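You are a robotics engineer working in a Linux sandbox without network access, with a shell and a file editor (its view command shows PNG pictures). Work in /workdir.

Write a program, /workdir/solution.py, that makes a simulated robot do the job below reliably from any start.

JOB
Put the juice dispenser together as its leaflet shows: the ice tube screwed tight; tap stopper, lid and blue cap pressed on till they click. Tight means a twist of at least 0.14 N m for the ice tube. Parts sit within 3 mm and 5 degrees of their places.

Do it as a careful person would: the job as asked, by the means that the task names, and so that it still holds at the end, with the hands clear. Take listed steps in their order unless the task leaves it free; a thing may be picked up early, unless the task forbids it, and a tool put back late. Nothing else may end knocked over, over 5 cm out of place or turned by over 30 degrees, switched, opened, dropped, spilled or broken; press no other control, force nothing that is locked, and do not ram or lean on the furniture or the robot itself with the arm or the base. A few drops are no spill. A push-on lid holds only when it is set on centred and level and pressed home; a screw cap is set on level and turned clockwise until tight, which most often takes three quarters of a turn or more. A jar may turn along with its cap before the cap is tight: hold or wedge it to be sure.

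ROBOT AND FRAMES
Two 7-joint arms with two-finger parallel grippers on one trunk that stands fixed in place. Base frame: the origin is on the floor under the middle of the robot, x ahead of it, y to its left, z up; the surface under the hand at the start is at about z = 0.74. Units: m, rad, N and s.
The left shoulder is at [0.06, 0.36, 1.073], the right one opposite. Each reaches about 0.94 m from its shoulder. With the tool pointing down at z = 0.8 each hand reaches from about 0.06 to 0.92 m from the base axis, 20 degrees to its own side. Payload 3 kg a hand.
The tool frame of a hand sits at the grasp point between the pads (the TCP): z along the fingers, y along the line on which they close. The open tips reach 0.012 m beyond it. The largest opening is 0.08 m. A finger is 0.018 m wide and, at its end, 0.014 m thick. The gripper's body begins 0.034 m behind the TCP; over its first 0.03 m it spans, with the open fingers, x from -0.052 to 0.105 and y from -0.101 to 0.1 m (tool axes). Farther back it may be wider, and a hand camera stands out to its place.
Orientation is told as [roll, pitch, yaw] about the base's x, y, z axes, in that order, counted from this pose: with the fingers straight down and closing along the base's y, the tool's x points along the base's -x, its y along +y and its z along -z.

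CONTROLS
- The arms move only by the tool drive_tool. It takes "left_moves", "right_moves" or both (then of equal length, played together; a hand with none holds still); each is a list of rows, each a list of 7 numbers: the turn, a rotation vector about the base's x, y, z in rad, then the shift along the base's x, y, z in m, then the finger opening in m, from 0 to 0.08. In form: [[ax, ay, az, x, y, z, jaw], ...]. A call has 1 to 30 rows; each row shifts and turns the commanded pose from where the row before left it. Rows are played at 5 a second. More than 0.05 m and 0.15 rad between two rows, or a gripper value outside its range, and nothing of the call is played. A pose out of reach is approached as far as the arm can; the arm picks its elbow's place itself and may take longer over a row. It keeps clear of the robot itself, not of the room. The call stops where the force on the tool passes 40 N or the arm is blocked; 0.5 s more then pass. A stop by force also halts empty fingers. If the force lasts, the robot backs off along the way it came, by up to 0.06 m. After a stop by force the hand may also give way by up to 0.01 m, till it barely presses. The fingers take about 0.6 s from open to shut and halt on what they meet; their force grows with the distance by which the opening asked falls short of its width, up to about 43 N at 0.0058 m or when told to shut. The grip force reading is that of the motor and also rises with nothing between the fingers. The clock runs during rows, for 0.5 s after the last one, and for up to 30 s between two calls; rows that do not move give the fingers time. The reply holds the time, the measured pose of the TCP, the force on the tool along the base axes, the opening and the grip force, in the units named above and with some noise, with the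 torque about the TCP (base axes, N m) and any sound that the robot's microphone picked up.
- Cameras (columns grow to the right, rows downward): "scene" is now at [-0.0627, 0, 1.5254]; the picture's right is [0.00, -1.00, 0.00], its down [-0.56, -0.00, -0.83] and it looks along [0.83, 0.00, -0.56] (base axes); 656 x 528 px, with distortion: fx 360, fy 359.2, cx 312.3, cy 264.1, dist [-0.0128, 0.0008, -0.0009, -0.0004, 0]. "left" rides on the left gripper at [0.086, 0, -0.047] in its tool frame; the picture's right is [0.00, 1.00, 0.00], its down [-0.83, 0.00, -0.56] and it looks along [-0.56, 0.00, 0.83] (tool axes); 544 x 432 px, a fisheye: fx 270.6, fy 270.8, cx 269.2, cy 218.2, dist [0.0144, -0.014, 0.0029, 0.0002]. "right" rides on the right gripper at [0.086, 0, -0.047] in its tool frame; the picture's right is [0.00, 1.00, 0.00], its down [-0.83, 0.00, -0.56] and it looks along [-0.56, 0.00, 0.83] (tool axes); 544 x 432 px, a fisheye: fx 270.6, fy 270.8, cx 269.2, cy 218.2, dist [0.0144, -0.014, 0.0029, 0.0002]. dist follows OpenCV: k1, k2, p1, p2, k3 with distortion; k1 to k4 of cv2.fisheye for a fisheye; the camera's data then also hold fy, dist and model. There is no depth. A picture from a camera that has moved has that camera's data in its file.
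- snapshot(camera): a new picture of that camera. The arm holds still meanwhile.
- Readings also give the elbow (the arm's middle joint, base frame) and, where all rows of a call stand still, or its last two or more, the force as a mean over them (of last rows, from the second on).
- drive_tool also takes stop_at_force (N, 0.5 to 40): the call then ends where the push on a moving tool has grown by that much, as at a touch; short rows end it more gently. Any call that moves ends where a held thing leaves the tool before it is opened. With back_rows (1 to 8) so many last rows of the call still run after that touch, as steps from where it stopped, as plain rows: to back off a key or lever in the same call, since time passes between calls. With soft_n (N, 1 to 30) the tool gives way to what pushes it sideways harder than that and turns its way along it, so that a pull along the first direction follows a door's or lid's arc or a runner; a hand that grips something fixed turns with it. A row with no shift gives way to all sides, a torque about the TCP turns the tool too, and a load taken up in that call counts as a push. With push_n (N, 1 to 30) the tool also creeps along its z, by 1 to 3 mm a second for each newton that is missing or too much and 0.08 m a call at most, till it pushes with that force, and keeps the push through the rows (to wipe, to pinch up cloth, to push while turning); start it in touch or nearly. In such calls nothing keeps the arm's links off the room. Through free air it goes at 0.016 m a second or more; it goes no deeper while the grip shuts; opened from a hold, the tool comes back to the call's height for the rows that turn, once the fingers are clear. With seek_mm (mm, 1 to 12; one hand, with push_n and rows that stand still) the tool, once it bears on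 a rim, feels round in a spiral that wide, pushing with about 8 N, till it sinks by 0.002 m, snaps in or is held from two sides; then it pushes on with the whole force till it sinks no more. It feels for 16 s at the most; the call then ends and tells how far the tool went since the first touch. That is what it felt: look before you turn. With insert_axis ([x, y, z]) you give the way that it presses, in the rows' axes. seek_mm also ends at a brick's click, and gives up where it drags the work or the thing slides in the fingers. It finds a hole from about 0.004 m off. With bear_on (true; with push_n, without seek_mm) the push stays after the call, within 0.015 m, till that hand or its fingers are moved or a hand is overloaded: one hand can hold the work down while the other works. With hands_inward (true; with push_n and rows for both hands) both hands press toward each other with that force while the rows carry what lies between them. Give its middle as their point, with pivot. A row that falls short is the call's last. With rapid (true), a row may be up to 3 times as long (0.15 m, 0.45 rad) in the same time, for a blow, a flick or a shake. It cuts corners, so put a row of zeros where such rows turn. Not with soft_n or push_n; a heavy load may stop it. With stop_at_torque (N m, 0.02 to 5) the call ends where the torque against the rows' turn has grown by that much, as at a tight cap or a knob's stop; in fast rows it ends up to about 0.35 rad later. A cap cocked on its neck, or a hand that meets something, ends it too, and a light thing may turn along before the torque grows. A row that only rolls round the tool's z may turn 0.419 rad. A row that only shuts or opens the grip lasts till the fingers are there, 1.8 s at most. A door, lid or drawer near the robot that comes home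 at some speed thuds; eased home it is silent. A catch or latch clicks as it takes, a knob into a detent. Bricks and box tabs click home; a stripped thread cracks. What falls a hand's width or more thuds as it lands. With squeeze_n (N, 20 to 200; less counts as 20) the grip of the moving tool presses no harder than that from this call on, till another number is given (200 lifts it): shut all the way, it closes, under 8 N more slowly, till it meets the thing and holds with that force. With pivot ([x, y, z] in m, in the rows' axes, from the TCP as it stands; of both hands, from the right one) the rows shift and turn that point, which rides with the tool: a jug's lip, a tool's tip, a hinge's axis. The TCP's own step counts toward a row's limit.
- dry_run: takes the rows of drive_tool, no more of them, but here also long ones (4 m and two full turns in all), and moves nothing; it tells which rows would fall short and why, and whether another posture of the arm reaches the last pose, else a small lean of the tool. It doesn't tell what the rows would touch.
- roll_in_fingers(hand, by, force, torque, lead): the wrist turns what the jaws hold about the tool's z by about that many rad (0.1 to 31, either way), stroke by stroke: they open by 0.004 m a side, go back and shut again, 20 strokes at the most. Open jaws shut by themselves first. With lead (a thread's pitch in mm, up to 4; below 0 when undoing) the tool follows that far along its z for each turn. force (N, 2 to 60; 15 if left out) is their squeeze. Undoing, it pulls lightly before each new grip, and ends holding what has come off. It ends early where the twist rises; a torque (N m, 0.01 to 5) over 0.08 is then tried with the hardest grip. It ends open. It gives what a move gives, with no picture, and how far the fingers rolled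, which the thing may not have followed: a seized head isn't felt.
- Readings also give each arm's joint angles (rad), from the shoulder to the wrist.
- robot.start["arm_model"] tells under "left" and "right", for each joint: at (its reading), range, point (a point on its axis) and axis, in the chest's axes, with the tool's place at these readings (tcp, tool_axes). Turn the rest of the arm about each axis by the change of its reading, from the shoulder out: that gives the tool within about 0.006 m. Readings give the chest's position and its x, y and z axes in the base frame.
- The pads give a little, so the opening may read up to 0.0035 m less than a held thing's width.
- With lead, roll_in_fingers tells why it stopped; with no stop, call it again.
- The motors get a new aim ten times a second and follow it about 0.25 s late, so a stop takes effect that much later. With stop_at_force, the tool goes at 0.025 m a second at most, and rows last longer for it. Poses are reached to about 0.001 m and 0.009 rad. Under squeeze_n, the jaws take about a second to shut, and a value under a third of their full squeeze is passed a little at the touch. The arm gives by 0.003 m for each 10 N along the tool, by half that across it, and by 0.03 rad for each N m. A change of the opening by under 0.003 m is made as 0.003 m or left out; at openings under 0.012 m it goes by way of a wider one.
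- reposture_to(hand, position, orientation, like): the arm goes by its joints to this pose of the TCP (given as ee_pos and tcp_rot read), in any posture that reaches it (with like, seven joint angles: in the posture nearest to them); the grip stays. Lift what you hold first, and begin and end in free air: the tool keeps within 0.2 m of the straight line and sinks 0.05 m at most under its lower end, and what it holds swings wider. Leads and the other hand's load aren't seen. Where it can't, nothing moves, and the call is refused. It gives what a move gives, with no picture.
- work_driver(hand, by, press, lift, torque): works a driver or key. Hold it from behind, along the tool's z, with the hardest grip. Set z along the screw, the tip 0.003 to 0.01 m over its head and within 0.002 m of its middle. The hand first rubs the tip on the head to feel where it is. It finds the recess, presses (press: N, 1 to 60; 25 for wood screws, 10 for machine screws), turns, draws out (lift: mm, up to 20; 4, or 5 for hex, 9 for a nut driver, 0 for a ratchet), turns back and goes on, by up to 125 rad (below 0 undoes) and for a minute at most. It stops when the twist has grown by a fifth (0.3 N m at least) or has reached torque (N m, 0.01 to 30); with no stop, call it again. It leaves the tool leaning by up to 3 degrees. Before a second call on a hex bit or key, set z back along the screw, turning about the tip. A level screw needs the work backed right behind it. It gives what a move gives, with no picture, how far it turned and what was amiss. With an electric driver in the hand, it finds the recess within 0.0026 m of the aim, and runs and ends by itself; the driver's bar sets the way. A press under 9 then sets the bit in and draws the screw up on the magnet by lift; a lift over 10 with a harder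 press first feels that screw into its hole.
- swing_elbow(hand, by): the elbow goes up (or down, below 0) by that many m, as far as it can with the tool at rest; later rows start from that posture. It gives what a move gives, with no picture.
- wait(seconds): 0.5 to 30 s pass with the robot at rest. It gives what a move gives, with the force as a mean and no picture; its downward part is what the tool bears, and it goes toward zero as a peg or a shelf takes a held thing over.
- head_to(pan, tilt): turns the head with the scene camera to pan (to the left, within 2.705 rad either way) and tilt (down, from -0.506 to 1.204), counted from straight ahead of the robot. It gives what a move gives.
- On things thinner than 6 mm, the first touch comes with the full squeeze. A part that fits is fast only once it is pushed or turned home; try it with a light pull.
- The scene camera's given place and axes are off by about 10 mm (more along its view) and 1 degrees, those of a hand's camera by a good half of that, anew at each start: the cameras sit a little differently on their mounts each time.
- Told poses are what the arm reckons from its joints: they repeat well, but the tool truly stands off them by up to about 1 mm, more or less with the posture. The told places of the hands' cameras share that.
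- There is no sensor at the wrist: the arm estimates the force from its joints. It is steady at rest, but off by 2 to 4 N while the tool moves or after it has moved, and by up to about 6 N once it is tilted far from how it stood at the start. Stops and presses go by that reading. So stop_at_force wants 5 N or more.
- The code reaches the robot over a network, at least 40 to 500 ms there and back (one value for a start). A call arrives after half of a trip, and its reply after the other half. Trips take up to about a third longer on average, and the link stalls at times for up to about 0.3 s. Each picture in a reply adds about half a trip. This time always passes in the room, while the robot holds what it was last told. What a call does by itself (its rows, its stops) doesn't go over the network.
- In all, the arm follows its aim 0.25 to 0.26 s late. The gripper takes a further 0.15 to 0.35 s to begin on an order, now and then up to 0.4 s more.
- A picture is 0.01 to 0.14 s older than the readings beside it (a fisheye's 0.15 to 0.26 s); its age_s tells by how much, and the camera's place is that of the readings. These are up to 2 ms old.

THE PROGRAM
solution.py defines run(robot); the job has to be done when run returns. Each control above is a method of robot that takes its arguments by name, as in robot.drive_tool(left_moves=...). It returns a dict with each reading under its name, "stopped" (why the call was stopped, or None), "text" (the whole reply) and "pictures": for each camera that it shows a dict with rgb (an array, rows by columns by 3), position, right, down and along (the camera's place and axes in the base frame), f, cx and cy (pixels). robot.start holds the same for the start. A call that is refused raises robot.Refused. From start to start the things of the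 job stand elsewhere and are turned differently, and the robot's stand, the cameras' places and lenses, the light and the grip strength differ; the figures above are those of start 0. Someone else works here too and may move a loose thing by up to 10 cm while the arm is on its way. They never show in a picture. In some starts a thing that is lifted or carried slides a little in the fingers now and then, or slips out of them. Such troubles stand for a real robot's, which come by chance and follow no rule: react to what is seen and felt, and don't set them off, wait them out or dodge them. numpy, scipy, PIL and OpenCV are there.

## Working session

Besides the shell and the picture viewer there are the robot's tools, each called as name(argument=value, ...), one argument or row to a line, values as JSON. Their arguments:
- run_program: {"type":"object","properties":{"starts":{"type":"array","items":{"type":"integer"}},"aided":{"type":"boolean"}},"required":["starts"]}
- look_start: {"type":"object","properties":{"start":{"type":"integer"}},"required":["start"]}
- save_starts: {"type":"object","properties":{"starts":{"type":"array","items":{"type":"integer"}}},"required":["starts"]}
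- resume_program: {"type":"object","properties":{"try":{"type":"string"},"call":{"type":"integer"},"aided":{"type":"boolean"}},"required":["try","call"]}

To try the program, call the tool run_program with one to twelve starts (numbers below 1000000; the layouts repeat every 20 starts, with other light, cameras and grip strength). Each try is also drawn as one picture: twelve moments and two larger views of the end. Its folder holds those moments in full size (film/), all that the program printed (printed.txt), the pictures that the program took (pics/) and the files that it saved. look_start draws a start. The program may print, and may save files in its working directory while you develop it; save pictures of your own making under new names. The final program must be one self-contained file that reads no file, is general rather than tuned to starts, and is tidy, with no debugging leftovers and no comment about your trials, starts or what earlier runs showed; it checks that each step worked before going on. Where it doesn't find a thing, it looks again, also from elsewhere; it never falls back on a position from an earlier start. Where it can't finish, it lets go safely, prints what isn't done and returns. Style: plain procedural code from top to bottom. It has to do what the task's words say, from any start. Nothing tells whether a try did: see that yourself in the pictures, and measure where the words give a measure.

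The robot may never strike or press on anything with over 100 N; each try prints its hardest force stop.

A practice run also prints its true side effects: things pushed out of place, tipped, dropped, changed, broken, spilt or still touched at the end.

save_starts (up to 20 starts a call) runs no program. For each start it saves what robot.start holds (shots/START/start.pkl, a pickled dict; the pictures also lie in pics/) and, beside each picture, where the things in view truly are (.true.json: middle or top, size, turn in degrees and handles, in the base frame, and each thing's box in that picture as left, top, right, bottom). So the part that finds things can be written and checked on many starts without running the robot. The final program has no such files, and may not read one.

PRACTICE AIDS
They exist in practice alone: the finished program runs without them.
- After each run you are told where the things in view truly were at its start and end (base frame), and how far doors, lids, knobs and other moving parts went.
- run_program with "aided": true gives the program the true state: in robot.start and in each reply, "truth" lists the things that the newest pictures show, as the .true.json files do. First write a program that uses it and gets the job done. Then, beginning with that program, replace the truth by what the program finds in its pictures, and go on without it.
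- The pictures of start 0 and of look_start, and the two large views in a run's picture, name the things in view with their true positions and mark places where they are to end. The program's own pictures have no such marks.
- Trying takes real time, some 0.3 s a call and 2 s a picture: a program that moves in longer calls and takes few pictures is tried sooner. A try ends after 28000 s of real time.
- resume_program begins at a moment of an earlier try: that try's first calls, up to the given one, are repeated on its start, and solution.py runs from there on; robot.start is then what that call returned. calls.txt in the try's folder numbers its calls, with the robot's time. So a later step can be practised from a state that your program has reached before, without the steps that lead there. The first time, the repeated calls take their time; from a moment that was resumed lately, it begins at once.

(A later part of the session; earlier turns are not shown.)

```bash
cd /workdir && ls && wc -l src/*.py dev/log.py && cat src/10_head.py
```

```text
__pycache__
dev
pics
runs
shots
solution.py
src
start0
  143 src/10_head.py
  302 src/20_vision.py
  202 src/30_motion.py
  186 src/40_find.py
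  367 src/50_job.py
   72 dev/log.py
 1272 total
"""Puts the juice dispenser together in the leaflet's order, guided by the hand cameras."""
import cv2
import numpy as np
from scipy.ndimage import grey_dilation, maximum_filter
from scipy.optimize import least_squares
from scipy.spatial.transform import Rotation

MM = 0.001
DEG = np.pi / 180
UP = np.array([0.0, 0.0, 1.0])
PIXEL = 1 / 270  # angle of one pixel of a hand camera
FINGERS_DOWN = np.diag([-1.0, 1.0, -1.0])
CAMERA_AT = np.array([0.086, 0.0, -0.047])
CAMERA_ALONG = np.array([-0.562, 0.0, 0.827])
SIDE = {"left": 1, "right": -1}
OTHER = {"left": "right", "right": "left"}
OWN_TRAY = {"left": "tank tray", "right": "parts tray"}

# Shapes in mm, from the lowest point of a thing's axis, with x toward the tap.
#   bodies: solids of revolution, as x of the axis: (z, radius) from the bottom up
#   rims:   further circles (x, z, radius)
#   rods:   edges and thin cylinders (start, end, start radius, end radius)
#   plate:  (bottom z, top z, corners of one half of a flat base)
#   bulk:   further room that it takes (x, top z, radius)
#   mark:   (z, radius, colour) of the circle by which it is recognised
#   rest:   height over the table at which it is laid out
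TRAY = dict(plate=(0, 14, [(-145, 0), (-145, 110), (-130, 125), (130, 125), (145, 110), (145, 0)]), rest=0)
COLUMN = dict(bodies={0: [(12.5, 60.5), (55, 57), (100, 62), (115, 62)]}, rims=[(0, 115, 58.3)],
              mark=(115, 62, "orange"), rest=0)
SHAPES = {
    "tank tray": TRAY,
    "parts tray": TRAY,
    "grid's peg": dict(bodies={0: [(-24, 13), (0, 13)]}),
    "stopper's peg": dict(bodies={0: [(0, 11), (10, 11)]}),
    "column": COLUMN,
    "stand": dict(COLUMN, bodies={**COLUMN["bodies"], 97: [(12.5, 33), (17.5, 33)]},
                  rims=COLUMN["rims"] + [(97, 17.5, 30.6)],
                  rods=[(start, (69, y, 137), 0, 0) for y in (-14.3, 14.3) for start in ((69, y, 92), (61, y, 137))],
                  plate=(4.5, 10.2, [(-66, 0), (-66, 38), (-57.3, 57.8), (-38, 66), (50.7, 66), (119, 45.3),
                                     (130.3, 37), (136, 24), (136, 0)]),
                  bulk=[(56, 137, 17), (90, 12, 50)]),
    "cup": dict(bodies={0: [(0, 27.2), (2.5, 28.5), (20, 28.9)]}, rims=[(0, 20, 25.8)], mark=(20, 29, "black"), rest=4),
    "grid": dict(bodies={0: [(0.3, 21.5), (3.7, 25.3), (6.5, 25.3), (6.5, 29), (11, 29)]},
                 mark=(11, 29, "dotted"), rest=28),
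    "tank": dict(bodies={0: [(4, 5), (16.6, 5)], 97: [(13.5, 11.7), (37.8, 11.7)]},
                 rims=[(0, 135, 62), (0, 134.8, 59), (0, 3.8, 55.4), (97, 37.8, 8.6)],
                 rods=[((0, 0, 10), (0, 0, 130), 55.4, 61.7), ((58, 0, 20.7), (85, 0, 20.7), 6.2, 6.2)],
                 bulk=[(0, 135, 62)], mark=(135, 60.5, None), rest=4),
    "stopper": dict(bodies={0: [(0, 4.5), (1.5, 5.8), (4, 6.8), (16.4, 6.8), (16.4, 13.5), (28.5, 13.7), (30.2, 10.3),
                                (30.8, 7)]}, mark=(28, 14, "red"), rest=4),
    "tube": dict(bodies={0: [(0, 20.2), (168, 19.8)]}, rims=[(0, 168, 17.1)], mark=(168, 17, "black"), rest=4),
    "lid": dict(bodies={0: [(0.5, 56.5), (9, 58), (9, 65), (13.8, 65.2), (18, 28), (30, 28)]}, rims=[(0, 30, 21.3)],
                mark=(13.5, 65, "orange"), rest=4),
    "cap": dict(bodies={0: [(0.5, 24.5), (16.2, 24.7), (17.5, 22.5), (18.2, 19.5)]}, mark=(15, 25, "blue"), rest=4),
}
FACING = ("stand", "tank", "tank tray", "parts tray")  # things that are not round
# Weights of log red, green and blue that make a colour stand out from its surroundings.
COLOURS = {"orange": (2, 0, -2), "red": (1.5, -1.5, 0), "blue": (0, -2, 2), "black": (-0.5, -0.5, -0.5)}

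# The parts in the leaflet's order, in mm and degrees.
#   width, opening: of the grip; tips, tilts: height of the fingertips on the part and their lean, the best first
#   on, seat: the thing that takes the part, and (x, z) of its place there
#   lead_in: from how far over its place the part can touch; play: how far over it the part rests before it is home
#   peek: from where (back, sideways, up) the hand sees both the part and its place
PARTS = {
    "cup": dict(hand="right", width=57, opening=72, squeeze=20, tips=[7, 12], tilts=[33],
                on="stand", seat=(97, 12), lead_in=6, play=0, peek=(55, 0, 65)),
    "grid": dict(hand="right", width=57, opening=72, squeeze=20, tips=[3.5], tilts=[33],
                 on="stand", seat=(97, 26), lead_in=7, play=2, peek=(55, 0, 65)),
    "tank": dict(hand="left", width=3.5, opening=32, squeeze=200, tips=[110], tilts=[0],
                 on="stand", seat=(0, 105), lead_in=32, play=0, peek=(0, 60, 70)),
    "stopper": dict(hand="right", width=27, opening=46, squeeze=200, tips=[15], tilts=[25],
                    on="tank", seat=(97, 22), lead_in=16, play=1.5, peek=(35, 0, 40)),
    "tube": dict(hand="left", width=39.5, opening=62, squeeze=200, tips=[144], tilts=[0],
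                 on="tank", seat=(0, 5), lead_in=12, play=4, peek=(0, 0, 150)),
    "lid": dict(hand="right", width=55, opening=72, squeeze=200, tips=[19.5], tilts=[0, 10, 20, 27, 32],
                on="tank", seat=(0, 126), lead_in=47, play=1.5, peek=(0, 125, 70)),
    "cap": dict(hand="right", width=49, opening=64, squeeze=200, tips=[4, 11], tilts=[0, 10, 20, 27, 32],
                on="lid", seat=(0, 36), lead_in=11, play=1.5, peek=(0, 60, 40)),
}
PRESSED = ("stopper", "lid", "cap")
TIGHT = 0.35  # N m asked of the wrist, well over the 0.14 that the ice tube needs

readings = {}    # the newest readings of the robot
jaw = {}         # hand: the opening last asked for
parked = set()   # the hands that are out of the way
mount = {}       # camera: how it sits off its told place (shift and turn in its own axes)
table = {}       # camera: the table's height as that camera measures it
known = {}       # thing: its pose (position, axes) as last seen
held = {}        # hand: (part, its pose in the tool's frame)
taken_from = {}  # part: the tool's pose as it gripped it
placed = []      # the parts that are in their places
heard = []       # the sounds of the present step


# ---------------------------------------------------------------- geometry

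def turned(rotation_vector):
    return Rotation.from_rotvec(rotation_vector).as_matrix()


def turn_between(axes, goal):
    return Rotation.from_matrix(goal @ axes.T).as_rotvec()


def toward(angle):
    return np.stack([np.cos(angle), np.sin(angle), 0 * np.asarray(angle, float)], -1)


def wrapped(angle, middle=0.0):
    return (angle - middle + np.pi) % (2 * np.pi) - np.pi + middle


def unit(vectors):
    return vectors / (np.linalg.norm(vectors, axis=-1, keepdims=True) + 1e-12)


def bearing(vector):
    return np.arctan2(vector[1], vector[0])


def combined(frame, pose):
    return frame[0] + frame[1] @ pose[0], Rotation.from_matrix(frame[1] @ pose[1]).as_matrix()


def relative(frame, pose):
    return (pose[0] - frame[0]) @ frame[1], frame[1].T @ pose[1]


def nudged(pose, step, frame):
    """The pose after a step (shift and turn) that is given in a frame."""
    return combined(frame, combined((step[:3], turned(step[3:])), relative(frame, pose)))


def pointing(heading, tilt=0.0):
    """Tool axes with the camera looking toward heading and the fingers leaning that way by tilt."""
    return turned(heading * UP) @ turned([0, -tilt, 0]) @ FINGERS_DOWN


def tool(hand):
    axes = Rotation.from_euler("xyz", readings[hand + "_tcp_rot"]).as_matrix() @ FINGERS_DOWN
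    return np.array(readings[hand + "_ee_pos"], float), axes
```

```bash
cd /workdir && cat src/20_vision.py
```

```text
# ---------------------------------------------------------------- pictures

def look(robot, camera):
    """Takes a picture at rest and returns it with all that is needed to measure in it."""
    noted(robot.wait(seconds=0.5))
    picture = robot.snapshot(camera=camera)["pictures"][camera]
    axes = np.column_stack([picture["right"], picture["down"], picture["along"]])
    view = dict(picture, camera=camera, axes=Rotation.from_matrix(axes).as_matrix())
    if camera in SIDE:
        position, axes = tool(camera)
        view.update(position=position + axes @ CAMERA_AT, tool=(position, axes),
                    opening=readings[camera + "_opening"])
    return developed(view)


def developed(view):
    """Adds a smoothed picture with lifted shadows, and the slope that its grain alone causes."""
    image = cv2.GaussianBlur(16 * np.sqrt(np.float32(view["rgb"]) + 4), (0, 0), 0.7)
    slope = np.linalg.norm(np.diff(image[100:-100, 100:-100], axis=1), axis=-1)
    return dict(view, image=image, grain=max(np.percentile(slope, 35), 0.5))


def eye_of(view):
    offset = mount[view["camera"]]
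    return view["position"] + view["axes"] @ offset[:3], view["axes"] @ turned(offset[3:])


def pixels(view, points):
    eye, axes = eye_of(view)
    x, y, z = np.moveaxis((points - eye) @ axes, -1, 0)
    off_axis, k = np.hypot(x, y) + 1e-9, view["dist"]
    if view["model"] == "fisheye":
        angle = np.arctan2(off_axis, z)
        bent = angle * np.polyval([k[3], k[2], k[1], k[0], 1], np.minimum(angle, 1.3) ** 2)
    else:
        slope = off_axis / np.maximum(z, 1e-3)
        bent = slope * np.polyval([k[4], k[1], k[0], 1], np.minimum(slope, 1.5) ** 2)
    return np.stack([view["f"] * x * bent / off_axis + view["cx"],
                     view["fy"] * y * bent / off_axis + view["cy"]], -1)


def colours_at(view, points):
    return cv2.remap(view["image"], np.float32(pixels(view, points)), None, cv2.INTER_LINEAR,
                     borderMode=cv2.BORDER_REPLICATE)


def in_sight(view, points):
    """Which points lie in the picture and not behind the camera's own gripper."""
    height, width = view["rgb"].shape[:2]
    u, v = np.moveaxis(pixels(view, points), -1, 0)
    inside = (u > 3) & (u < width - 4) & (v > 3) & (v < height - 4)
    if "tool" not in view:
        return inside
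    position, axes = view["tool"]
    eye = (eye_of(view)[0] - position) @ axes
    ray = (points - position) @ axes - eye
    share = (eye[0] - 9 * MM) / np.maximum(-ray[..., 0], 1e-6)
    _, y, z = np.moveaxis(eye + share[..., None] * ray, -1, 0)
    fingers = (z < 14 * MM) & (abs(y) > view["opening"] / 2 - MM) | (z < -28 * MM)
    return inside & (np.hypot(u - view["cx"], v - view["cy"]) < 262) & ~(fingers & (share < 1.1))


def cones_of(name):
    """The slices of a thing's solid bodies, as (x, bottom z, bottom radius, top z, top radius)."""
    return [(x, *low, *high) for x, profile in SHAPES[name].get("bodies", {}).items()
            for low, high in zip(profile, profile[1:]) if high[0] > low[0]]


def hidden_by(name, pose, points, eye):
    """Which points are covered by the solid bodies of a thing."""
    start = (points - pose[0]) @ pose[1] / MM
    ray = (eye - points) @ pose[1] / MM
    rise = np.where(abs(ray[:, 2]) < 1e-6, 1e-6, ray[:, 2])
    covered = np.zeros(len(points), bool)
    for x, low, low_radius, high, high_radius in cones_of(name):
        across = start[:, :2] - (x, 0)
        ends = np.sort([(low + 0.2 - start[:, 2]) / rise, (high - 0.2 - start[:, 2]) / rise], axis=0).clip(0, 1)
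        nearest = -(across * ray[:, :2]).sum(1) / ((ray[:, :2] ** 2).sum(1) + 1e-9)
        for share in (nearest.clip(*ends), *ends):
            radius = np.interp(start[:, 2] + share * rise, (low, high), (low_radius, high_radius))
            distance = np.linalg.norm(across + share[:, None] * ray[:, :2], axis=1)
            covered |= (ends[1] > ends[0]) & (distance < radius - 0.4)
    return covered


def circle(x, z, radius):
    return (x, 0, z) + radius * toward(np.linspace(0, 2 * np.pi, 40 + int(radius)))


def curves_of(name, eye):
    """The sharp edges and the contours of a thing as chains of points, for an eye in its own frame (mm)."""
    shape = SHAPES[name]
    curves = [circle(*rim) for rim in shape.get("rims", [])]
    for x, profile in shape.get("bodies", {}).items():
        slopes = unit(np.diff([(profile[0][0], 0), *profile, (profile[-1][0], 0)], axis=0))
        for (z, radius), below, above in zip(profile, slopes, slopes[1:]):
            ring = circle(x, z, radius)
            outward = ((eye - ring) * (ring - (x, 0, z))).sum(1) / radius
            faces = [rise * outward > widening * (eye[2] - z) for rise, widening in (below, above)]
            shows = (faces[0] != faces[1]) | faces[0] & (below @ above < 0.4)
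            curves.append(np.where(shows[:, None], ring, np.nan))
    rods = shape.get("rods", []) + [((x, 0, low), (x, 0, high), low_radius, high_radius)
                                    for x, low, low_radius, high, high_radius in cones_of(name)]
    for start, end, start_radius, end_radius in rods:
        along = np.subtract(end, start)
        level = (eye - start) @ along / (along @ along)
        out = eye - start - level * along
        cosine = (start_radius + level * (end_radius - start_radius)) / (np.linalg.norm(out) + 1e-9)
        for side in (1, -1)[:2 if start_radius else 1] if abs(cosine) < 1 else ():
            normal = cosine * unit(out) + side * np.sqrt(1 - cosine ** 2) * unit(np.cross(along, out))
            curves.append(np.linspace(start + start_radius * normal, end + end_radius * normal,
                                      5 + int(np.linalg.norm(along) / 6)))
    bottom, top, corners = shape.get("plate", (0, 0, []))
    for side in (1, -1):
        for (x0, y0), (x1, y1) in zip(corners, corners[1:]):
            faces_eye = (y0 - y1) * (eye[0] - x0) + (x1 - x0) * (side * eye[1] - y0) > 0
            z = bottom if faces_eye else top
            curves.append(np.linspace((x0, side * y0, z), (x1, side * y1, z), 3 + int(np.hypot(x1 - x0, y1 - y0) / 8)))
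    return curves


def outline(view, name, pose):
    """Points and steps along those edges of a thing that the picture should show."""
    eye = eye_of(view)[0]
    curves = curves_of(name, (eye - pose[0]) @ pose[1] / MM)
    points = np.vstack([(curve[1:] + curve[:-1]) / 2 for curve in curves]) * MM @ pose[1].T + pose[0]
    steps = np.vstack([np.diff(curve, axis=0) for curve in curves]) * MM @ pose[1].T
    seen = in_sight(view, points) & ~np.isnan(points[:, 0])
    for other, other_pose in {**known, name: pose}.items():
        seen[seen] = ~hidden_by(other, other_pose, points[seen], eye)
    return points[seen], steps[seen]


def edges_near(view, name, pose, span):
    """Scans across a thing's outline, span pixels to each side in half pixels, for edges in the picture.

    Gives the points, their worth (length in pixels), how their place in the picture (pixels)
    follows a shift of the point, and the strength and exact place of the edges on each scan.
    """
    points, steps = outline(view, name, pose)
    if len(points) < 8:
        return None
    rays = points - eye_of(view)[0]
    pixel = np.linalg.norm(rays, axis=1, keepdims=True) * PIXEL
    across = np.cross(steps, unit(rays))
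    worth = np.linalg.norm(across / pixel, axis=1).clip(0, 8)
    across = unit(across)
    along = np.cross(unit(rays), across)
    places = np.arange(-2 * span - 2, 2 * span + 3) / 2
    scans = points[:, None] + places[:, None] * (across * pixel)[:, None]
    colour = sum(colours_at(view, scans + shift * (along * pixel)[:, None]) for shift in (-1.3, 0, 1.3)) / 3
    slope = np.linalg.norm(colour[:, 2:] - colour[:, :-2], axis=-1)
    before, middle, after = slope[:, :-2], slope[:, 1:-1], slope[:, 2:]
    peak = (middle > before) & (middle >= after)
    strength = peak * middle ** 2 / (middle ** 2 + (2.5 * view["grain"]) ** 2)
    place = places[2:-2] + peak * 0.25 * (after - before) / np.maximum(2 * middle - before - after, 1e-6)
    return points, worth, across / pixel, strength, place


def leverage(points, follow, frame):
    """How the points move in the picture when their thing shifts and turns in a frame."""
    return np.hstack([follow @ frame[1], np.cross(points - frame[0], follow) @ frame[1]])


def support(views, name, pose, tolerance=1.0):
    """The share of a thing's outline that has an edge in the pictures, and that outline's length."""
    found = length = 0.0
    for view in views:
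        edges = edges_near(view, name, pose, int(2 * tolerance) + 1)
        if edges:
            _, worth, _, strength, place = edges
            found += worth @ (strength * np.exp(-0.5 * (place / tolerance) ** 2)).max(1)
            length += worth.sum()
    return found / (length + 20), length


def roughly_fitted(views, name, pose, slack, frame):
    """Tries many poses within slack (shifts and turns), in ever closer rounds, and keeps the best."""
    trials = np.random.default_rng(0).uniform(-1, 1, (3000, 6))
    for narrowing in (1, 0.4, 0.15):
        steps, score = trials * slack * narrowing, np.zeros(len(trials))
        for view in views:
            distance = np.linalg.norm(frame[0] - eye_of(view)[0])
            span = int(np.clip(narrowing * (1.5 * slack[:3].max() / distance + 0.6 * slack[3:].max()) / PIXEL, 4, 50))
            edges = edges_near(view, name, pose, span)
            if edges:
                points, worth, follow, strength, _ = edges
                width = int(3 + span / 3)
                near = grey_dilation(strength, structure=-np.linspace(-1, 1, 2 * width + 1)[None] ** 2).clip(0)
                column = np.rint(2 * leverage(points, follow, frame) @ steps.T).astype(int) + 2 * span
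                score += worth @ np.take_along_axis(near, column.clip(0, 4 * span), 1)
        pose = nudged(pose, steps[score.argmax()] * score.any(), frame)
    return pose


def refined(views, poses, slacks, frames, camera_slack=np.zeros(6)):
    """Draws the outlines of things onto the nearest edges; with camera_slack the mount is fitted too."""
    names, camera = list(poses), views[0]["camera"]
    slack = np.concatenate([slacks[name] for name in names] + [camera_slack])
    moved = np.zeros(len(slack))
    for tolerance in (2.0, 1.4, 1.0, 0.7, 0.7):
        normal, pull = np.eye(len(slack)), -moved
        for view in views:
            for index, name in enumerate(names):
                edges = edges_near(view, name, poses[name], 4)
                if not edges:
                    continue
                points, worth, follow, strength, place = edges
                weights = strength / (1 + (place / tolerance) ** 2) ** 2
                best = np.arange(len(points)), weights.argmax(1)
                rows = np.zeros((len(points), len(slack)))
                rows[:, 6 * index:6 * index + 6] = leverage(points, follow, frames[name])
                rows[:, -6:] = -leverage(points, follow, eye_of(view))
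                weighted = (rows * slack).T * weights[best] * worth / 4
                normal, pull = normal + weighted @ (rows * slack), pull + weighted @ place[best]
        step = np.linalg.solve(normal, pull)
        moved += step
        steps = (step * slack).reshape(-1, 6)
        poses = {name: nudged(poses[name], steps[index], frames[name]) for index, name in enumerate(names)}
        mount[camera] = mount[camera] + steps[-1]
    return poses


def fitted(views, name, pose, slack, frame=None):
    """The pose that fits the pictures best within slack (mm and degrees, in frame or the thing's own)."""
    slack, frame = np.array(slack, float) * np.repeat([MM, DEG], 3), frame or pose
    pose = roughly_fitted(views, name, pose, slack, frame)
    return refined(views, {name: pose}, {name: slack / 2}, {name: frame})[name]


def plan_view(view, centre, half, step):
    """The picture redrawn on the level plane through centre, the plane's points, and which are seen."""
    ticks = np.arange(-half, half + step / 2, step)
    points = centre + np.stack(np.meshgrid(ticks, ticks, [0.0], indexing="ij"), -1)[:, :, 0]
    return colours_at(view, points), points, in_sight(view, points)


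def likeness(view, name, position, half):
    """Maps, around position, how much the picture looks like the thing's marking circle in shape and colour."""
    height, radius, colour = SHAPES[name]["mark"]
    margin = int(radius) + 12
    image, points, seen = plan_view(view, position + height * MM * UP, (half + margin) * MM, MM)
    x, y = np.mgrid[-margin:margin + 1, -margin:margin + 1]
    distance, angle = np.hypot(x, y), np.arctan2(y, x)
    ring = np.exp(-0.5 * ((distance - radius) / 1.2) ** 2)
    ring /= ring.sum()
    along_x, along_y = np.gradient(image, axis=(0, 1))
    energy = (along_x ** 2 + along_y ** 2).sum(-1)
    weight = seen / (energy + view["grain"] ** 2)
    roundness = (cv2.filter2D((along_x ** 2 - along_y ** 2).sum(-1) * weight, -1, ring * np.cos(2 * angle))
                 + cv2.filter2D(2 * (along_x * along_y).sum(-1) * weight, -1, ring * np.sin(2 * angle)))
    contrast = np.zeros_like(roundness)
    if colour:
        tone = 2 * np.log(image)
        if colour == "dotted":
            cue = 3 * cv2.morphologyEx(tone.mean(-1), cv2.MORPH_BLACKHAT, np.ones((7, 7))).clip(0, 0.7)
            cue = 3 * np.float64(cue)
        else:
            cue = tone @ COLOURS[colour]
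        inner, outer = (cv2.filter2D(cue * seen, -1, zone / zone.sum())
                        / (cv2.filter2D(1.0 * seen, -1, zone / zone.sum()) + 1e-3)
                        for zone in (distance < 0.85 * radius, abs(distance - radius - 7) < 4.5))
        contrast = (inner - outer).clip(-1, 1) * (cv2.filter2D(1.0 * seen, -1, ring) > 0.3)
    cut = slice(margin, -margin)
    return roundness[cut, cut], contrast[cut, cut], points[cut, cut] - height * MM * UP


def candidates(views, name, position, half, count):
    """The likeliest places of an upright thing at position's height, as (score, place), the best first."""
    score = 0
    for view in views:
        roundness, contrast, places = likeness(view, name, position, half)
        score = score + cv2.GaussianBlur(maximum_filter(roundness, 3) + 0.5 * contrast, (0, 0), 0.8)
    peaks = np.argwhere(score == maximum_filter(score, 15))
    peaks = sorted(map(tuple, peaks), key=lambda peak: -score[peak])[:count]
    return [(score[peak] / len(views), places[peak]) for peak in peaks]


def best_facing(views, name, position):
    poses = [(position, turned(angle * UP)) for angle in np.arange(0, 360, 4) * DEG]
    return max(poses, key=lambda pose: support(views, name, pose, 2.5)[0])


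def find_trays(view):
    """The poses of the teal trays in a picture, from left to right."""
    step = 3 * MM
    centre = np.array([0.6, 0.1, table[view["camera"]] + 10 * MM])
    image, points, seen = plan_view(view, centre, 0.7, step)
    red, green, blue = np.moveaxis(2 * np.log(image), -1, 0)
    teal = seen & (green - red > 0.2) & (blue - red > 0.12) & (blue - green < 0.3)
    teal = cv2.morphologyEx(np.uint8(teal), cv2.MORPH_OPEN, np.ones((3, 3)))
    teal = cv2.morphologyEx(teal, cv2.MORPH_CLOSE, np.ones((9, 9)))
    trays = []
    for contour in cv2.findContours(teal, cv2.RETR_EXTERNAL, cv2.CHAIN_APPROX_SIMPLE)[0]:
        corners = cv2.boxPoints(cv2.minAreaRect(contour))[:, ::-1] * step
        short, long = sorted(np.diff(corners[:3], axis=0), key=np.linalg.norm)
        if abs(np.linalg.norm(short) - 0.25) < 0.04 and abs(np.linalg.norm(long) - 0.29) < 0.05:
            position = points[0, 0] + [*corners.mean(0), -10 * MM]
            trays.append((position, turned(bearing(long * np.sign(long[0])) * UP)))
    return sorted(trays, key=lambda pose: -pose[0][1])
```

```bash
cd /workdir && cat src/30_motion.py src/40_find.py
```

```text
# ---------------------------------------------------------------- moving

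def shoulder(hand):
    return np.array([0.06, 0.36 * SIDE[hand], 1.073])


def overreach(hand, position, axes):
    """By how much the wrist would lie beyond its comfortable reach (negative within it)."""
    wrist = position - 0.207 * axes[:, 2] - shoulder(hand)
    return np.hypot(np.linalg.norm(wrist[:2]) - 0.088, wrist[2]) - 0.70


def within_reach(hand, position, axes):
    inward = unit((shoulder(hand) - position) * [1, 1, 0])
    while overreach(hand, position, axes) > 0 and (shoulder(hand) - position) @ inward > 0.3:
        position = position + 5 * MM * inward
    return position


def easy_heading(hand, position):
    """The heading at which the wrist is in the middle of its range."""
    return bearing(position - shoulder(hand)) - SIDE[hand] * 45 * DEG


def heading_of(hand, position, axes):
    return wrapped(bearing(axes[:, 1]) - np.pi / 2, easy_heading(hand, position))


def clearance(hand, position, axes, opening, apart_from=()):
    """The least gap between the known things and the hand, taken as balls, with what it holds.

    The room behind the trays, where the leaflet leans, counts as taken.
    """
    half = opening / MM / 2
    balls = [(0, side * (half + out), z, radius) for side in (1, -1)
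             for out, z, radius in ((6, 4, 9), (9, -12, 11), (20, -28, 12))]
    balls += [(x, y, -62, 28) for x in (-24, 20) for y in (-72, -36, 0, 36, 72)]
    balls += [(83, -15, -51, 10), (83, 15, -51, 10), (80, 0, -70, 25), (0, 0, -120, 55), (0, 0, -200, 65)]
    centres, radii = position + np.array(balls)[:, :3] * MM @ axes.T, np.array(balls)[:, 3]
    if hand in held and held[hand][0] not in apart_from:
        name, grip = held[hand]
        pose, apart_from = combined((position, axes), grip), (*apart_from, name)
        for x, _, radius in room_of(name):
            rim = (x, 0, 3) + radius * toward(np.arange(12) * np.pi / 6)
            centres, radii = np.vstack([centres, pose[0] + rim * MM @ pose[1].T]), np.append(radii, [3] * 12)
    gaps = [100.0]
    for name, pose in known.items():
        if name not in apart_from:
            x, y, z = ((centres - pose[0]) @ pose[1] / MM).T
            if SHAPES[name] is TRAY:
                to_rim = abs(np.maximum(abs(x) - 142, abs(y) - 122)) - 3
                gaps += list(np.hypot(to_rim.clip(0), (z - 14).clip(0)) - radii)
                gaps += list(0.85 * (175 - x + 0.6 * z) - radii)
            for middle, top, radius in room_of(name):
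                gaps += list(np.hypot((np.hypot(x - middle, y) - radius).clip(0), (z - top).clip(0)) - radii)
    return min(gaps) * MM


def room_of(name):
    """Upright cylinders (x, top z, radius) that hold a thing."""
    return [(x, top, max(low, high)) for x, _, low, top, high in cones_of(name)] + SHAPES[name].get("bulk", [])


def noted(reply):
    """Takes in a reply, and gives the reason of a stop, if any."""
    readings.update(reply)
    heard.extend(line for line in reply["text"].split("\n") if line.startswith("heard"))
    for hand, (name, grip) in held.items():
        known[name] = combined(tool(hand), grip)
    return reply["stopped"]


def drive(robot, hand, steps, **options):
    """Plays steps (turn and shift) with the opening kept; gives the reason of a stop, if any."""
    parked.discard(hand)
    for first in range(0, len(steps), 30):
        rows = [[*map(float, step), float(jaw[hand])] for step in steps[first:first + 30]]
        stopped = noted(robot.drive_tool(**{hand + "_moves": rows}, **options))
        if stopped:
            return stopped
    return None


def set_jaw(robot, hand, opening, **options):
    jaw[hand] = opening
    drive(robot, hand, [np.zeros(6)], **options)


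def path_between(hand, start, end, pace):
    """Poses along a straight line, turning the way round that the wrist can."""
    swing = heading_of(hand, *end) - heading_of(hand, *start)
    lean = turn_between(start[1], turned(-swing * UP) @ end[1])
    count = int(max(np.linalg.norm(end[0] - start[0]) / pace, (abs(swing) + np.linalg.norm(lean)) / 0.13)) + 1
    return [(start[0] + share * (end[0] - start[0]), turned(share * swing * UP) @ turned(share * lean) @ start[1])
            for share in np.linspace(0, 1, count + 1)]


def steps_along(path):
    return [[*turn_between(a[1], b[1]), *(b[0] - a[0])] for a, b in zip(path, path[1:])]


def can_follow(robot, hand, poses):
    """Whether the arm, as it stands, reaches all these poses one after the other."""
    rows = []
    for start, end in zip([tool(hand), *poses], poses):
        path = path_between(hand, start, end, 0.03)
        rows += steps_along([path[0], path[len(path) // 2], path[-1]])
    try:
        text = robot.dry_run(**{hand + "_moves": [[*map(float, row), 0.05] for row in rows]})["text"]
    except robot.Refused as refusal:
        text = str(refusal)
    trace("dry", None, None, text=text[:200])
    return "every row is in reach" in text


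def is_at(hand, position, axes, tolerance):
    """Whether the tool is within tolerance (mm and degrees alike) of a pose."""
    here = tool(hand)
    return max(np.linalg.norm(here[0] - position) / MM, np.linalg.norm(turn_between(here[1], axes)) / DEG) < tolerance


def move(robot, hand, position, axes):
    """Goes in a straight line through free air, and makes up once for what is left."""
    for tolerance in (2, 5):
        path = path_between(hand, tool(hand), (position, axes), 0.03 if hand in held else 0.045)
        stopped = drive(robot, hand, steps_along(path))
        if stopped:
            raise RuntimeError(f"the {hand} hand was stopped: {stopped}")
        if is_at(hand, position, axes, tolerance):
            return
    raise RuntimeError(f"the {hand} hand fell short of its aim")


def feel(robot, hand, position, axes, pace, force):
    """Goes slowly in a straight line and tells whether it was stopped by a touch."""
    touched = drive(robot, hand, steps_along(path_between(hand, tool(hand), (position, axes), pace)),
                    stop_at_force=force)
    if not touched and not is_at(hand, position, axes, 5):
        raise RuntimeError(f"the {hand} hand fell short of its aim")
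    return bool(touched)


def raised(hand, pose, height):
    """The pose taken up to at least a height, and inward as far as the arm needs for that."""
    position, axes = pose
    if position[2] > height - 3 * MM:
        return pose
    return within_reach(hand, np.array([*position[:2], height]), axes), axes


def rise(robot, hand, by):
    move(robot, hand, *raised(hand, tool(hand), tool(hand)[0][2] + by))


def route(hand, start, goal, lowest=0.0):
    """The corners of a way that rises till it is clear, goes across and comes down."""
    for height in np.arange(max(lowest, min(start[0][2], goal[0][2], 1.2)), 1.25, 0.015):
        corners = [raised(hand, pose, height) for pose in (start, goal)]
        if all(clearance(hand, *pose, jaw[hand]) > 12 * MM for pose in path_between(hand, *corners, 0.02)):
            break
    return [*corners, goal]


def travel(robot, hand, position, axes, lowest=0.0):
    for corner in route(hand, tool(hand), (position, axes), lowest):
        if not is_at(hand, *corner, 2):
            move(robot, hand, *corner)


def is_twisted(hand):
    """Whether the arm has wound itself up about its shoulder or its forearm."""
    return np.abs(readings[hand + "_joint angles"])[[0, 2, 4]].max() > 1.9


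def park(robot, hand):
    """Takes a hand up and out of the way, and unwinds its arm there."""
    if hand in parked:
        return
    tray = known.get(OWN_TRAY[hand])
    outward = max(tray[0][1] * SIDE[hand] + 0.08, 0.38) if tray else 0.42
    position = np.array([0.4, outward * SIDE[hand], 1.1])
    travel(robot, hand, position, pointing(0), 0 if tray else 1.06)
    if is_twisted(hand):
        try:
            noted(robot.reposture_to(hand=hand, position=list(position), orientation=[0, 0, 0],
                                     like=robot.start[hand + "_joint angles"]))
        except robot.Refused as refusal:
            print(f"The {hand} arm keeps its posture: {refusal}")
    parked.add(hand)


def view_from(robot, hand, target, heading, tilt, distance, lowest):
    """Takes a picture of a target from about that distance, with the hand turned (degrees) as given."""
    axes = pointing(heading * DEG, tilt * DEG)
    position = target - axes @ (CAMERA_AT + distance * CAMERA_ALONG)
    position = within_reach(hand, np.array([*position[:2], max(position[2], lowest)]), axes)
    while clearance(hand, position, axes, jaw[hand]) < 20 * MM and position[2] < 1.24:
        position = within_reach(hand, position + 10 * MM * UP, axes)
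    park(robot, OTHER[hand])
    travel(robot, hand, position, axes, lowest)
    return look(robot, hand)

# ---------------------------------------------------------------- finding things

def rest_height(camera, name):
    return table[camera] + SHAPES[name]["rest"] * MM


def seat_of(name):
    """The pose that a part has in its place."""
    x, z = PARTS[name]["seat"]
    return combined(known[PARTS[name]["on"]], (np.array([x, 0, z]) * MM, np.eye(3)))


def is_there(views, name, pose):
    """Whether the pictures show the thing in that pose, in outline and colour."""
    share, length = support(views, name, pose)
    contrast = 1
    if name in ("grid", "stopper", "lid", "cap"):
        contrast = max(likeness(view, name, pose[0], 1)[1].max() for view in views)
    trace("is_there", name, pose, share=share, length=length, contrast=contrast)
    return share > 0.5 and contrast > 0.25


def found(views, name, around, half):
    """Searches pictures for an upright thing within half (mm) of a place; gives the best score and pose."""
    results = []
    for score, position in candidates(views, name, around, half, 3):
        if not results or score > 0.7 * results[0][0]:
            pose = best_facing(views, name, position) if name in FACING else (position, np.eye(3))
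            pose = fitted(views, name, pose, (5, 5, 1, 0, 0, 6 * (name in FACING)))
            results.append((score, support(views, name, pose)[0], pose))
    score, share, pose = max(results, key=lambda result: result[0] * result[1])
    trace("found", name, pose, score=score, share=share)
    return score * share, pose


def rough_place(view, name, around):
    """Where a round thing seems to be to a camera that is not yet calibrated."""
    spots = [spot for lift in (-12, 0, 12) for spot in candidates([view], name, around + lift * MM * UP, 130, 1)]
    position = max(spots, key=lambda spot: spot[0])[1]
    ray = unit(position + SHAPES[name]["mark"][0] * MM * UP - eye_of(view)[0])
    frame = position, Rotation.align_vectors([ray], [UP])[0].as_matrix()
    return fitted([view], name, (position, np.eye(3)), (5, 5, 30, 0, 0, 0), frame)[0]


def calibrate(views, anchor, around, names):
    """Works out how a hand's camera sits on its mount, from pictures of the same things taken from all sides."""
    hand = views[0]["camera"]
    mount[hand] = np.zeros(6)
    around = np.array([*around[:2], rest_height(hand, anchor)])
    places = [rough_place(view, anchor, around) for view in views]

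    def misfit(guess):
        errors = [(place + view["axes"] @ guess[3:] - guess[:3]) / (2 * MM) for view, place in zip(views, places)]
        return np.concatenate([*errors, guess[3:] / (20 * MM), [(guess[2] - around[2]) / MM]])

    rough = least_squares(misfit, [*np.median(places, 0), 0, 0, 0], loss="soft_l1", x_scale=MM)
    mount[hand][:3] = rough.x[3:]
    poses = {}
    for name in names:
        score, pose = found(views, name, np.array([*rough.x[:2], rest_height(hand, name)]), 10 if poses == {} else 260)
        if score > 0.3:
            known[name] = poses[name] = pose
    slacks = {name: np.array([5 * MM, 5 * MM, 0.2 * MM, 0, 0, 5 * DEG * (name in FACING)]) for name in poses}
    for _ in range(2):
        poses = refined(views, poses, slacks, poses, np.repeat([10 * MM, DEG], 3))
        known.update(poses)
    if names[0] not in poses or any(support([view], names[0], poses[names[0]])[0] < 0.65 for view in views):
        return False
    table[hand] += np.mean([pose[0][2] - rest_height(hand, name) for name, pose in poses.items()])
    trace("mount " + hand, None, None, shift=mount[hand][:3] / MM, turn=mount[hand][3:] / DEG, rough=rough.fun[:-4].std() * 2, table=table[hand] / MM)
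    return True


def middle_of_trays():
    return (known["tank tray"][0] + known["parts tray"][0]) / 2


def survey_trays(robot):
    """Finds both trays with the head's camera, with the arms out of its sight."""
    for hand in SIDE:
        park(robot, hand)
    for pan, tilt in ((0, 0.6), (0.3, 0.75), (-0.3, 0.75), (0.5, 0.6), (0, 0.9)):
        noted(robot.head_to(pan=pan, tilt=tilt))
        trays = find_trays(look(robot, "scene"))
        if len(trays) == 2:
            known["tank tray"], known["parts tray"] = trays
            return
    raise RuntimeError("the two trays are nowhere to be seen")


def survey_left(robot, swing):
    """Calibrates the left camera on the stand, and finds the tank and the tube."""
    middle, tray = middle_of_trays(), known["tank tray"][0]
    views = [view_from(robot, "left", middle + 0.09 * UP, heading + swing, tilt, distance, 0.96)
             for heading, tilt, distance in ((0, 20, 0.22), (45, 0, 0.25), (-45, -20, 0.25), (-100, 0, 0.22))]
    if not calibrate(views, "column", middle, ["stand"]):
        raise RuntimeError("the left camera's pictures of the stand do not agree")
    views = [view_from(robot, "left", tray + 0.11 * UP, heading + swing, tilt, 0.25, 0.98)
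             for heading, tilt in ((-30, 0), (20, -15))]
    known["tank tray"] = fitted(views, "tank tray", known["tank tray"], (35, 35, 0, 0, 0, 5))
    for name in ("tank", "tube"):
        known[name] = found(views, name, np.array([*tray[:2], rest_height("left", name)]), 220)[1]
    for name in ("tank", "tube"):
        if not is_there(views, name, known[name]):
            search(robot, "left", name)


def survey_right(robot, swing):
    """Calibrates the right camera on the small parts, and finds these."""
    tray, names = known["parts tray"][0], ["lid", "cup", "grid", "stopper", "cap"]
    views = [view_from(robot, "right", tray + 0.02 * UP, heading + swing, *rest) for heading, *rest
             in ((-45, 0, 0.25, 0.9), (0, 25, 0.22, 0.85), (45, -20, 0.25, 0.9), (100, 0, 0.2, 0.9))]
    if not calibrate(views, "lid", tray, names):
        raise RuntimeError("the right camera's pictures of the lid do not agree")
    known["parts tray"] = fitted(views, "parts tray", known["parts tray"], (35, 35, 0, 0, 0, 5))
    for name in names:
        if name not in known or not is_there(views, name, known[name]):
            search(robot, "right", name)
    known["grid's peg"], known["stopper's peg"] = known["grid"], known["stopper"]


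def note_place(name, pose):
    """Keeps a thing's new place at the height that it had; all that is built together with it has moved along."""
    built, old = ["stand", *placed], known[name]
    pose = np.array([*pose[0][:2], old[0][2]]), pose[1]
    for other in built if name in built else [name]:
        known[other] = combined(pose, relative(old, known[other]))


def seen_again(view, name):
    """Measures a thing anew where it was, or else around there; tells whether it is in the picture."""
    pose = fitted([view], name, known[name], (6, 6, 1, 0, 0, 4 * (name in FACING)))
    if not is_there([view], name, pose):
        pose = found([view], name, known[name][0], 130)[1]
        if not is_there([view], name, pose) or support([view], name, pose)[0] < 0.62:
            return False
    note_place(name, pose)
    return True


def resting_pose(views, name, spot):
    """The likeliest pose of a loose part near a spot: on the table, a tray or another thing, maybe leaning."""
    floor, turn = table[views[0]["camera"]], 6 * (name in FACING)
    spots = [spot for level in (2, 14, 28)
             for spot in candidates(views, name, np.array([*spot[:2], floor + level * MM]), 200, 2)]
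    starts = [best_facing(views, name, position) if turn else (position, np.eye(3))
              for _, position in sorted(spots, key=lambda spot: -spot[0])[:4]]
    if PARTS[name]["on"] in known:
        starts.append(seat_of(name))
    results = []
    for start in starts:
        upright = fitted(views, name, start, (7, 7, 8, 0, 0, turn))
        leaning = fitted(views, name, fitted(views, name, start, (10, 10, 10, 20, 20, turn)), (3, 3, 3, 6, 6, turn))
        results += [(support(views, name, upright)[0] + 0.05, upright), (support(views, name, leaning)[0], leaning)]
    return max(results, key=lambda result: result[0])[1]


def search(robot, hand, name):
    """Looks for a thing from above, from two sides: around where it was, then over the rest of that hand's side."""
    tray, built = known[OWN_TRAY[hand]][0], name in ("stand", *placed)
    last = known[name][0] if name in known else tray
    lowest = 1.05 if "tank" in placed else 0.98
    for spot, swing in ((last, 0), (last, 45), (middle_of_trays(), 0), (tray, 0), (tray, -45)):
        target = np.array([*spot[:2], (last[2] if built else table[hand]) + SHAPES[name]["mark"][0] * MM / 2])
        views = [view_from(robot, hand, target, (heading + swing) * SIDE[hand], tilt, 0.26, lowest)
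                 for heading, tilt in ((10, -15), (-60, -5))]
        if built:
            pose = found(views, name, np.array([*spot[:2], last[2]]), 200)[1]
        else:
            pose = resting_pose(views, name, spot)
        if is_there(views, name, pose) and support(views, name, pose)[0] > 0.6:
            return note_place(name, pose) if built else known.update({name: pose})
    raise RuntimeError(f"the {name} is nowhere to be seen standing upright")


def measure_grip(view):
    """Measures how the part lies in the fingers; it counts as slid only where that fits clearly better."""
    hand = view["camera"]
    name = held[hand][0]
    kept = fitted([view], name, known[name], (0.5, 1, 0.5, 0.3, 1, 0.3), view["tool"])
    slid = fitted([view], name, known[name], (8, 1, 10, 1, 10, 1), view["tool"])
    shares = [support([view], name, pose)[0] for pose in (kept, slid)]
    pose = slid if shares[1] > shares[0] + 0.12 else kept
    trace("grip", name, pose, shares=np.array(shares) * 100, shift=(relative(view["tool"], pose)[0] - held[hand][1][0]) / MM, turn=turn_between(held[hand][1][1], relative(view["tool"], pose)[1]) / DEG)
    known[name], held[hand] = pose, (name, relative(view["tool"], pose))
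```

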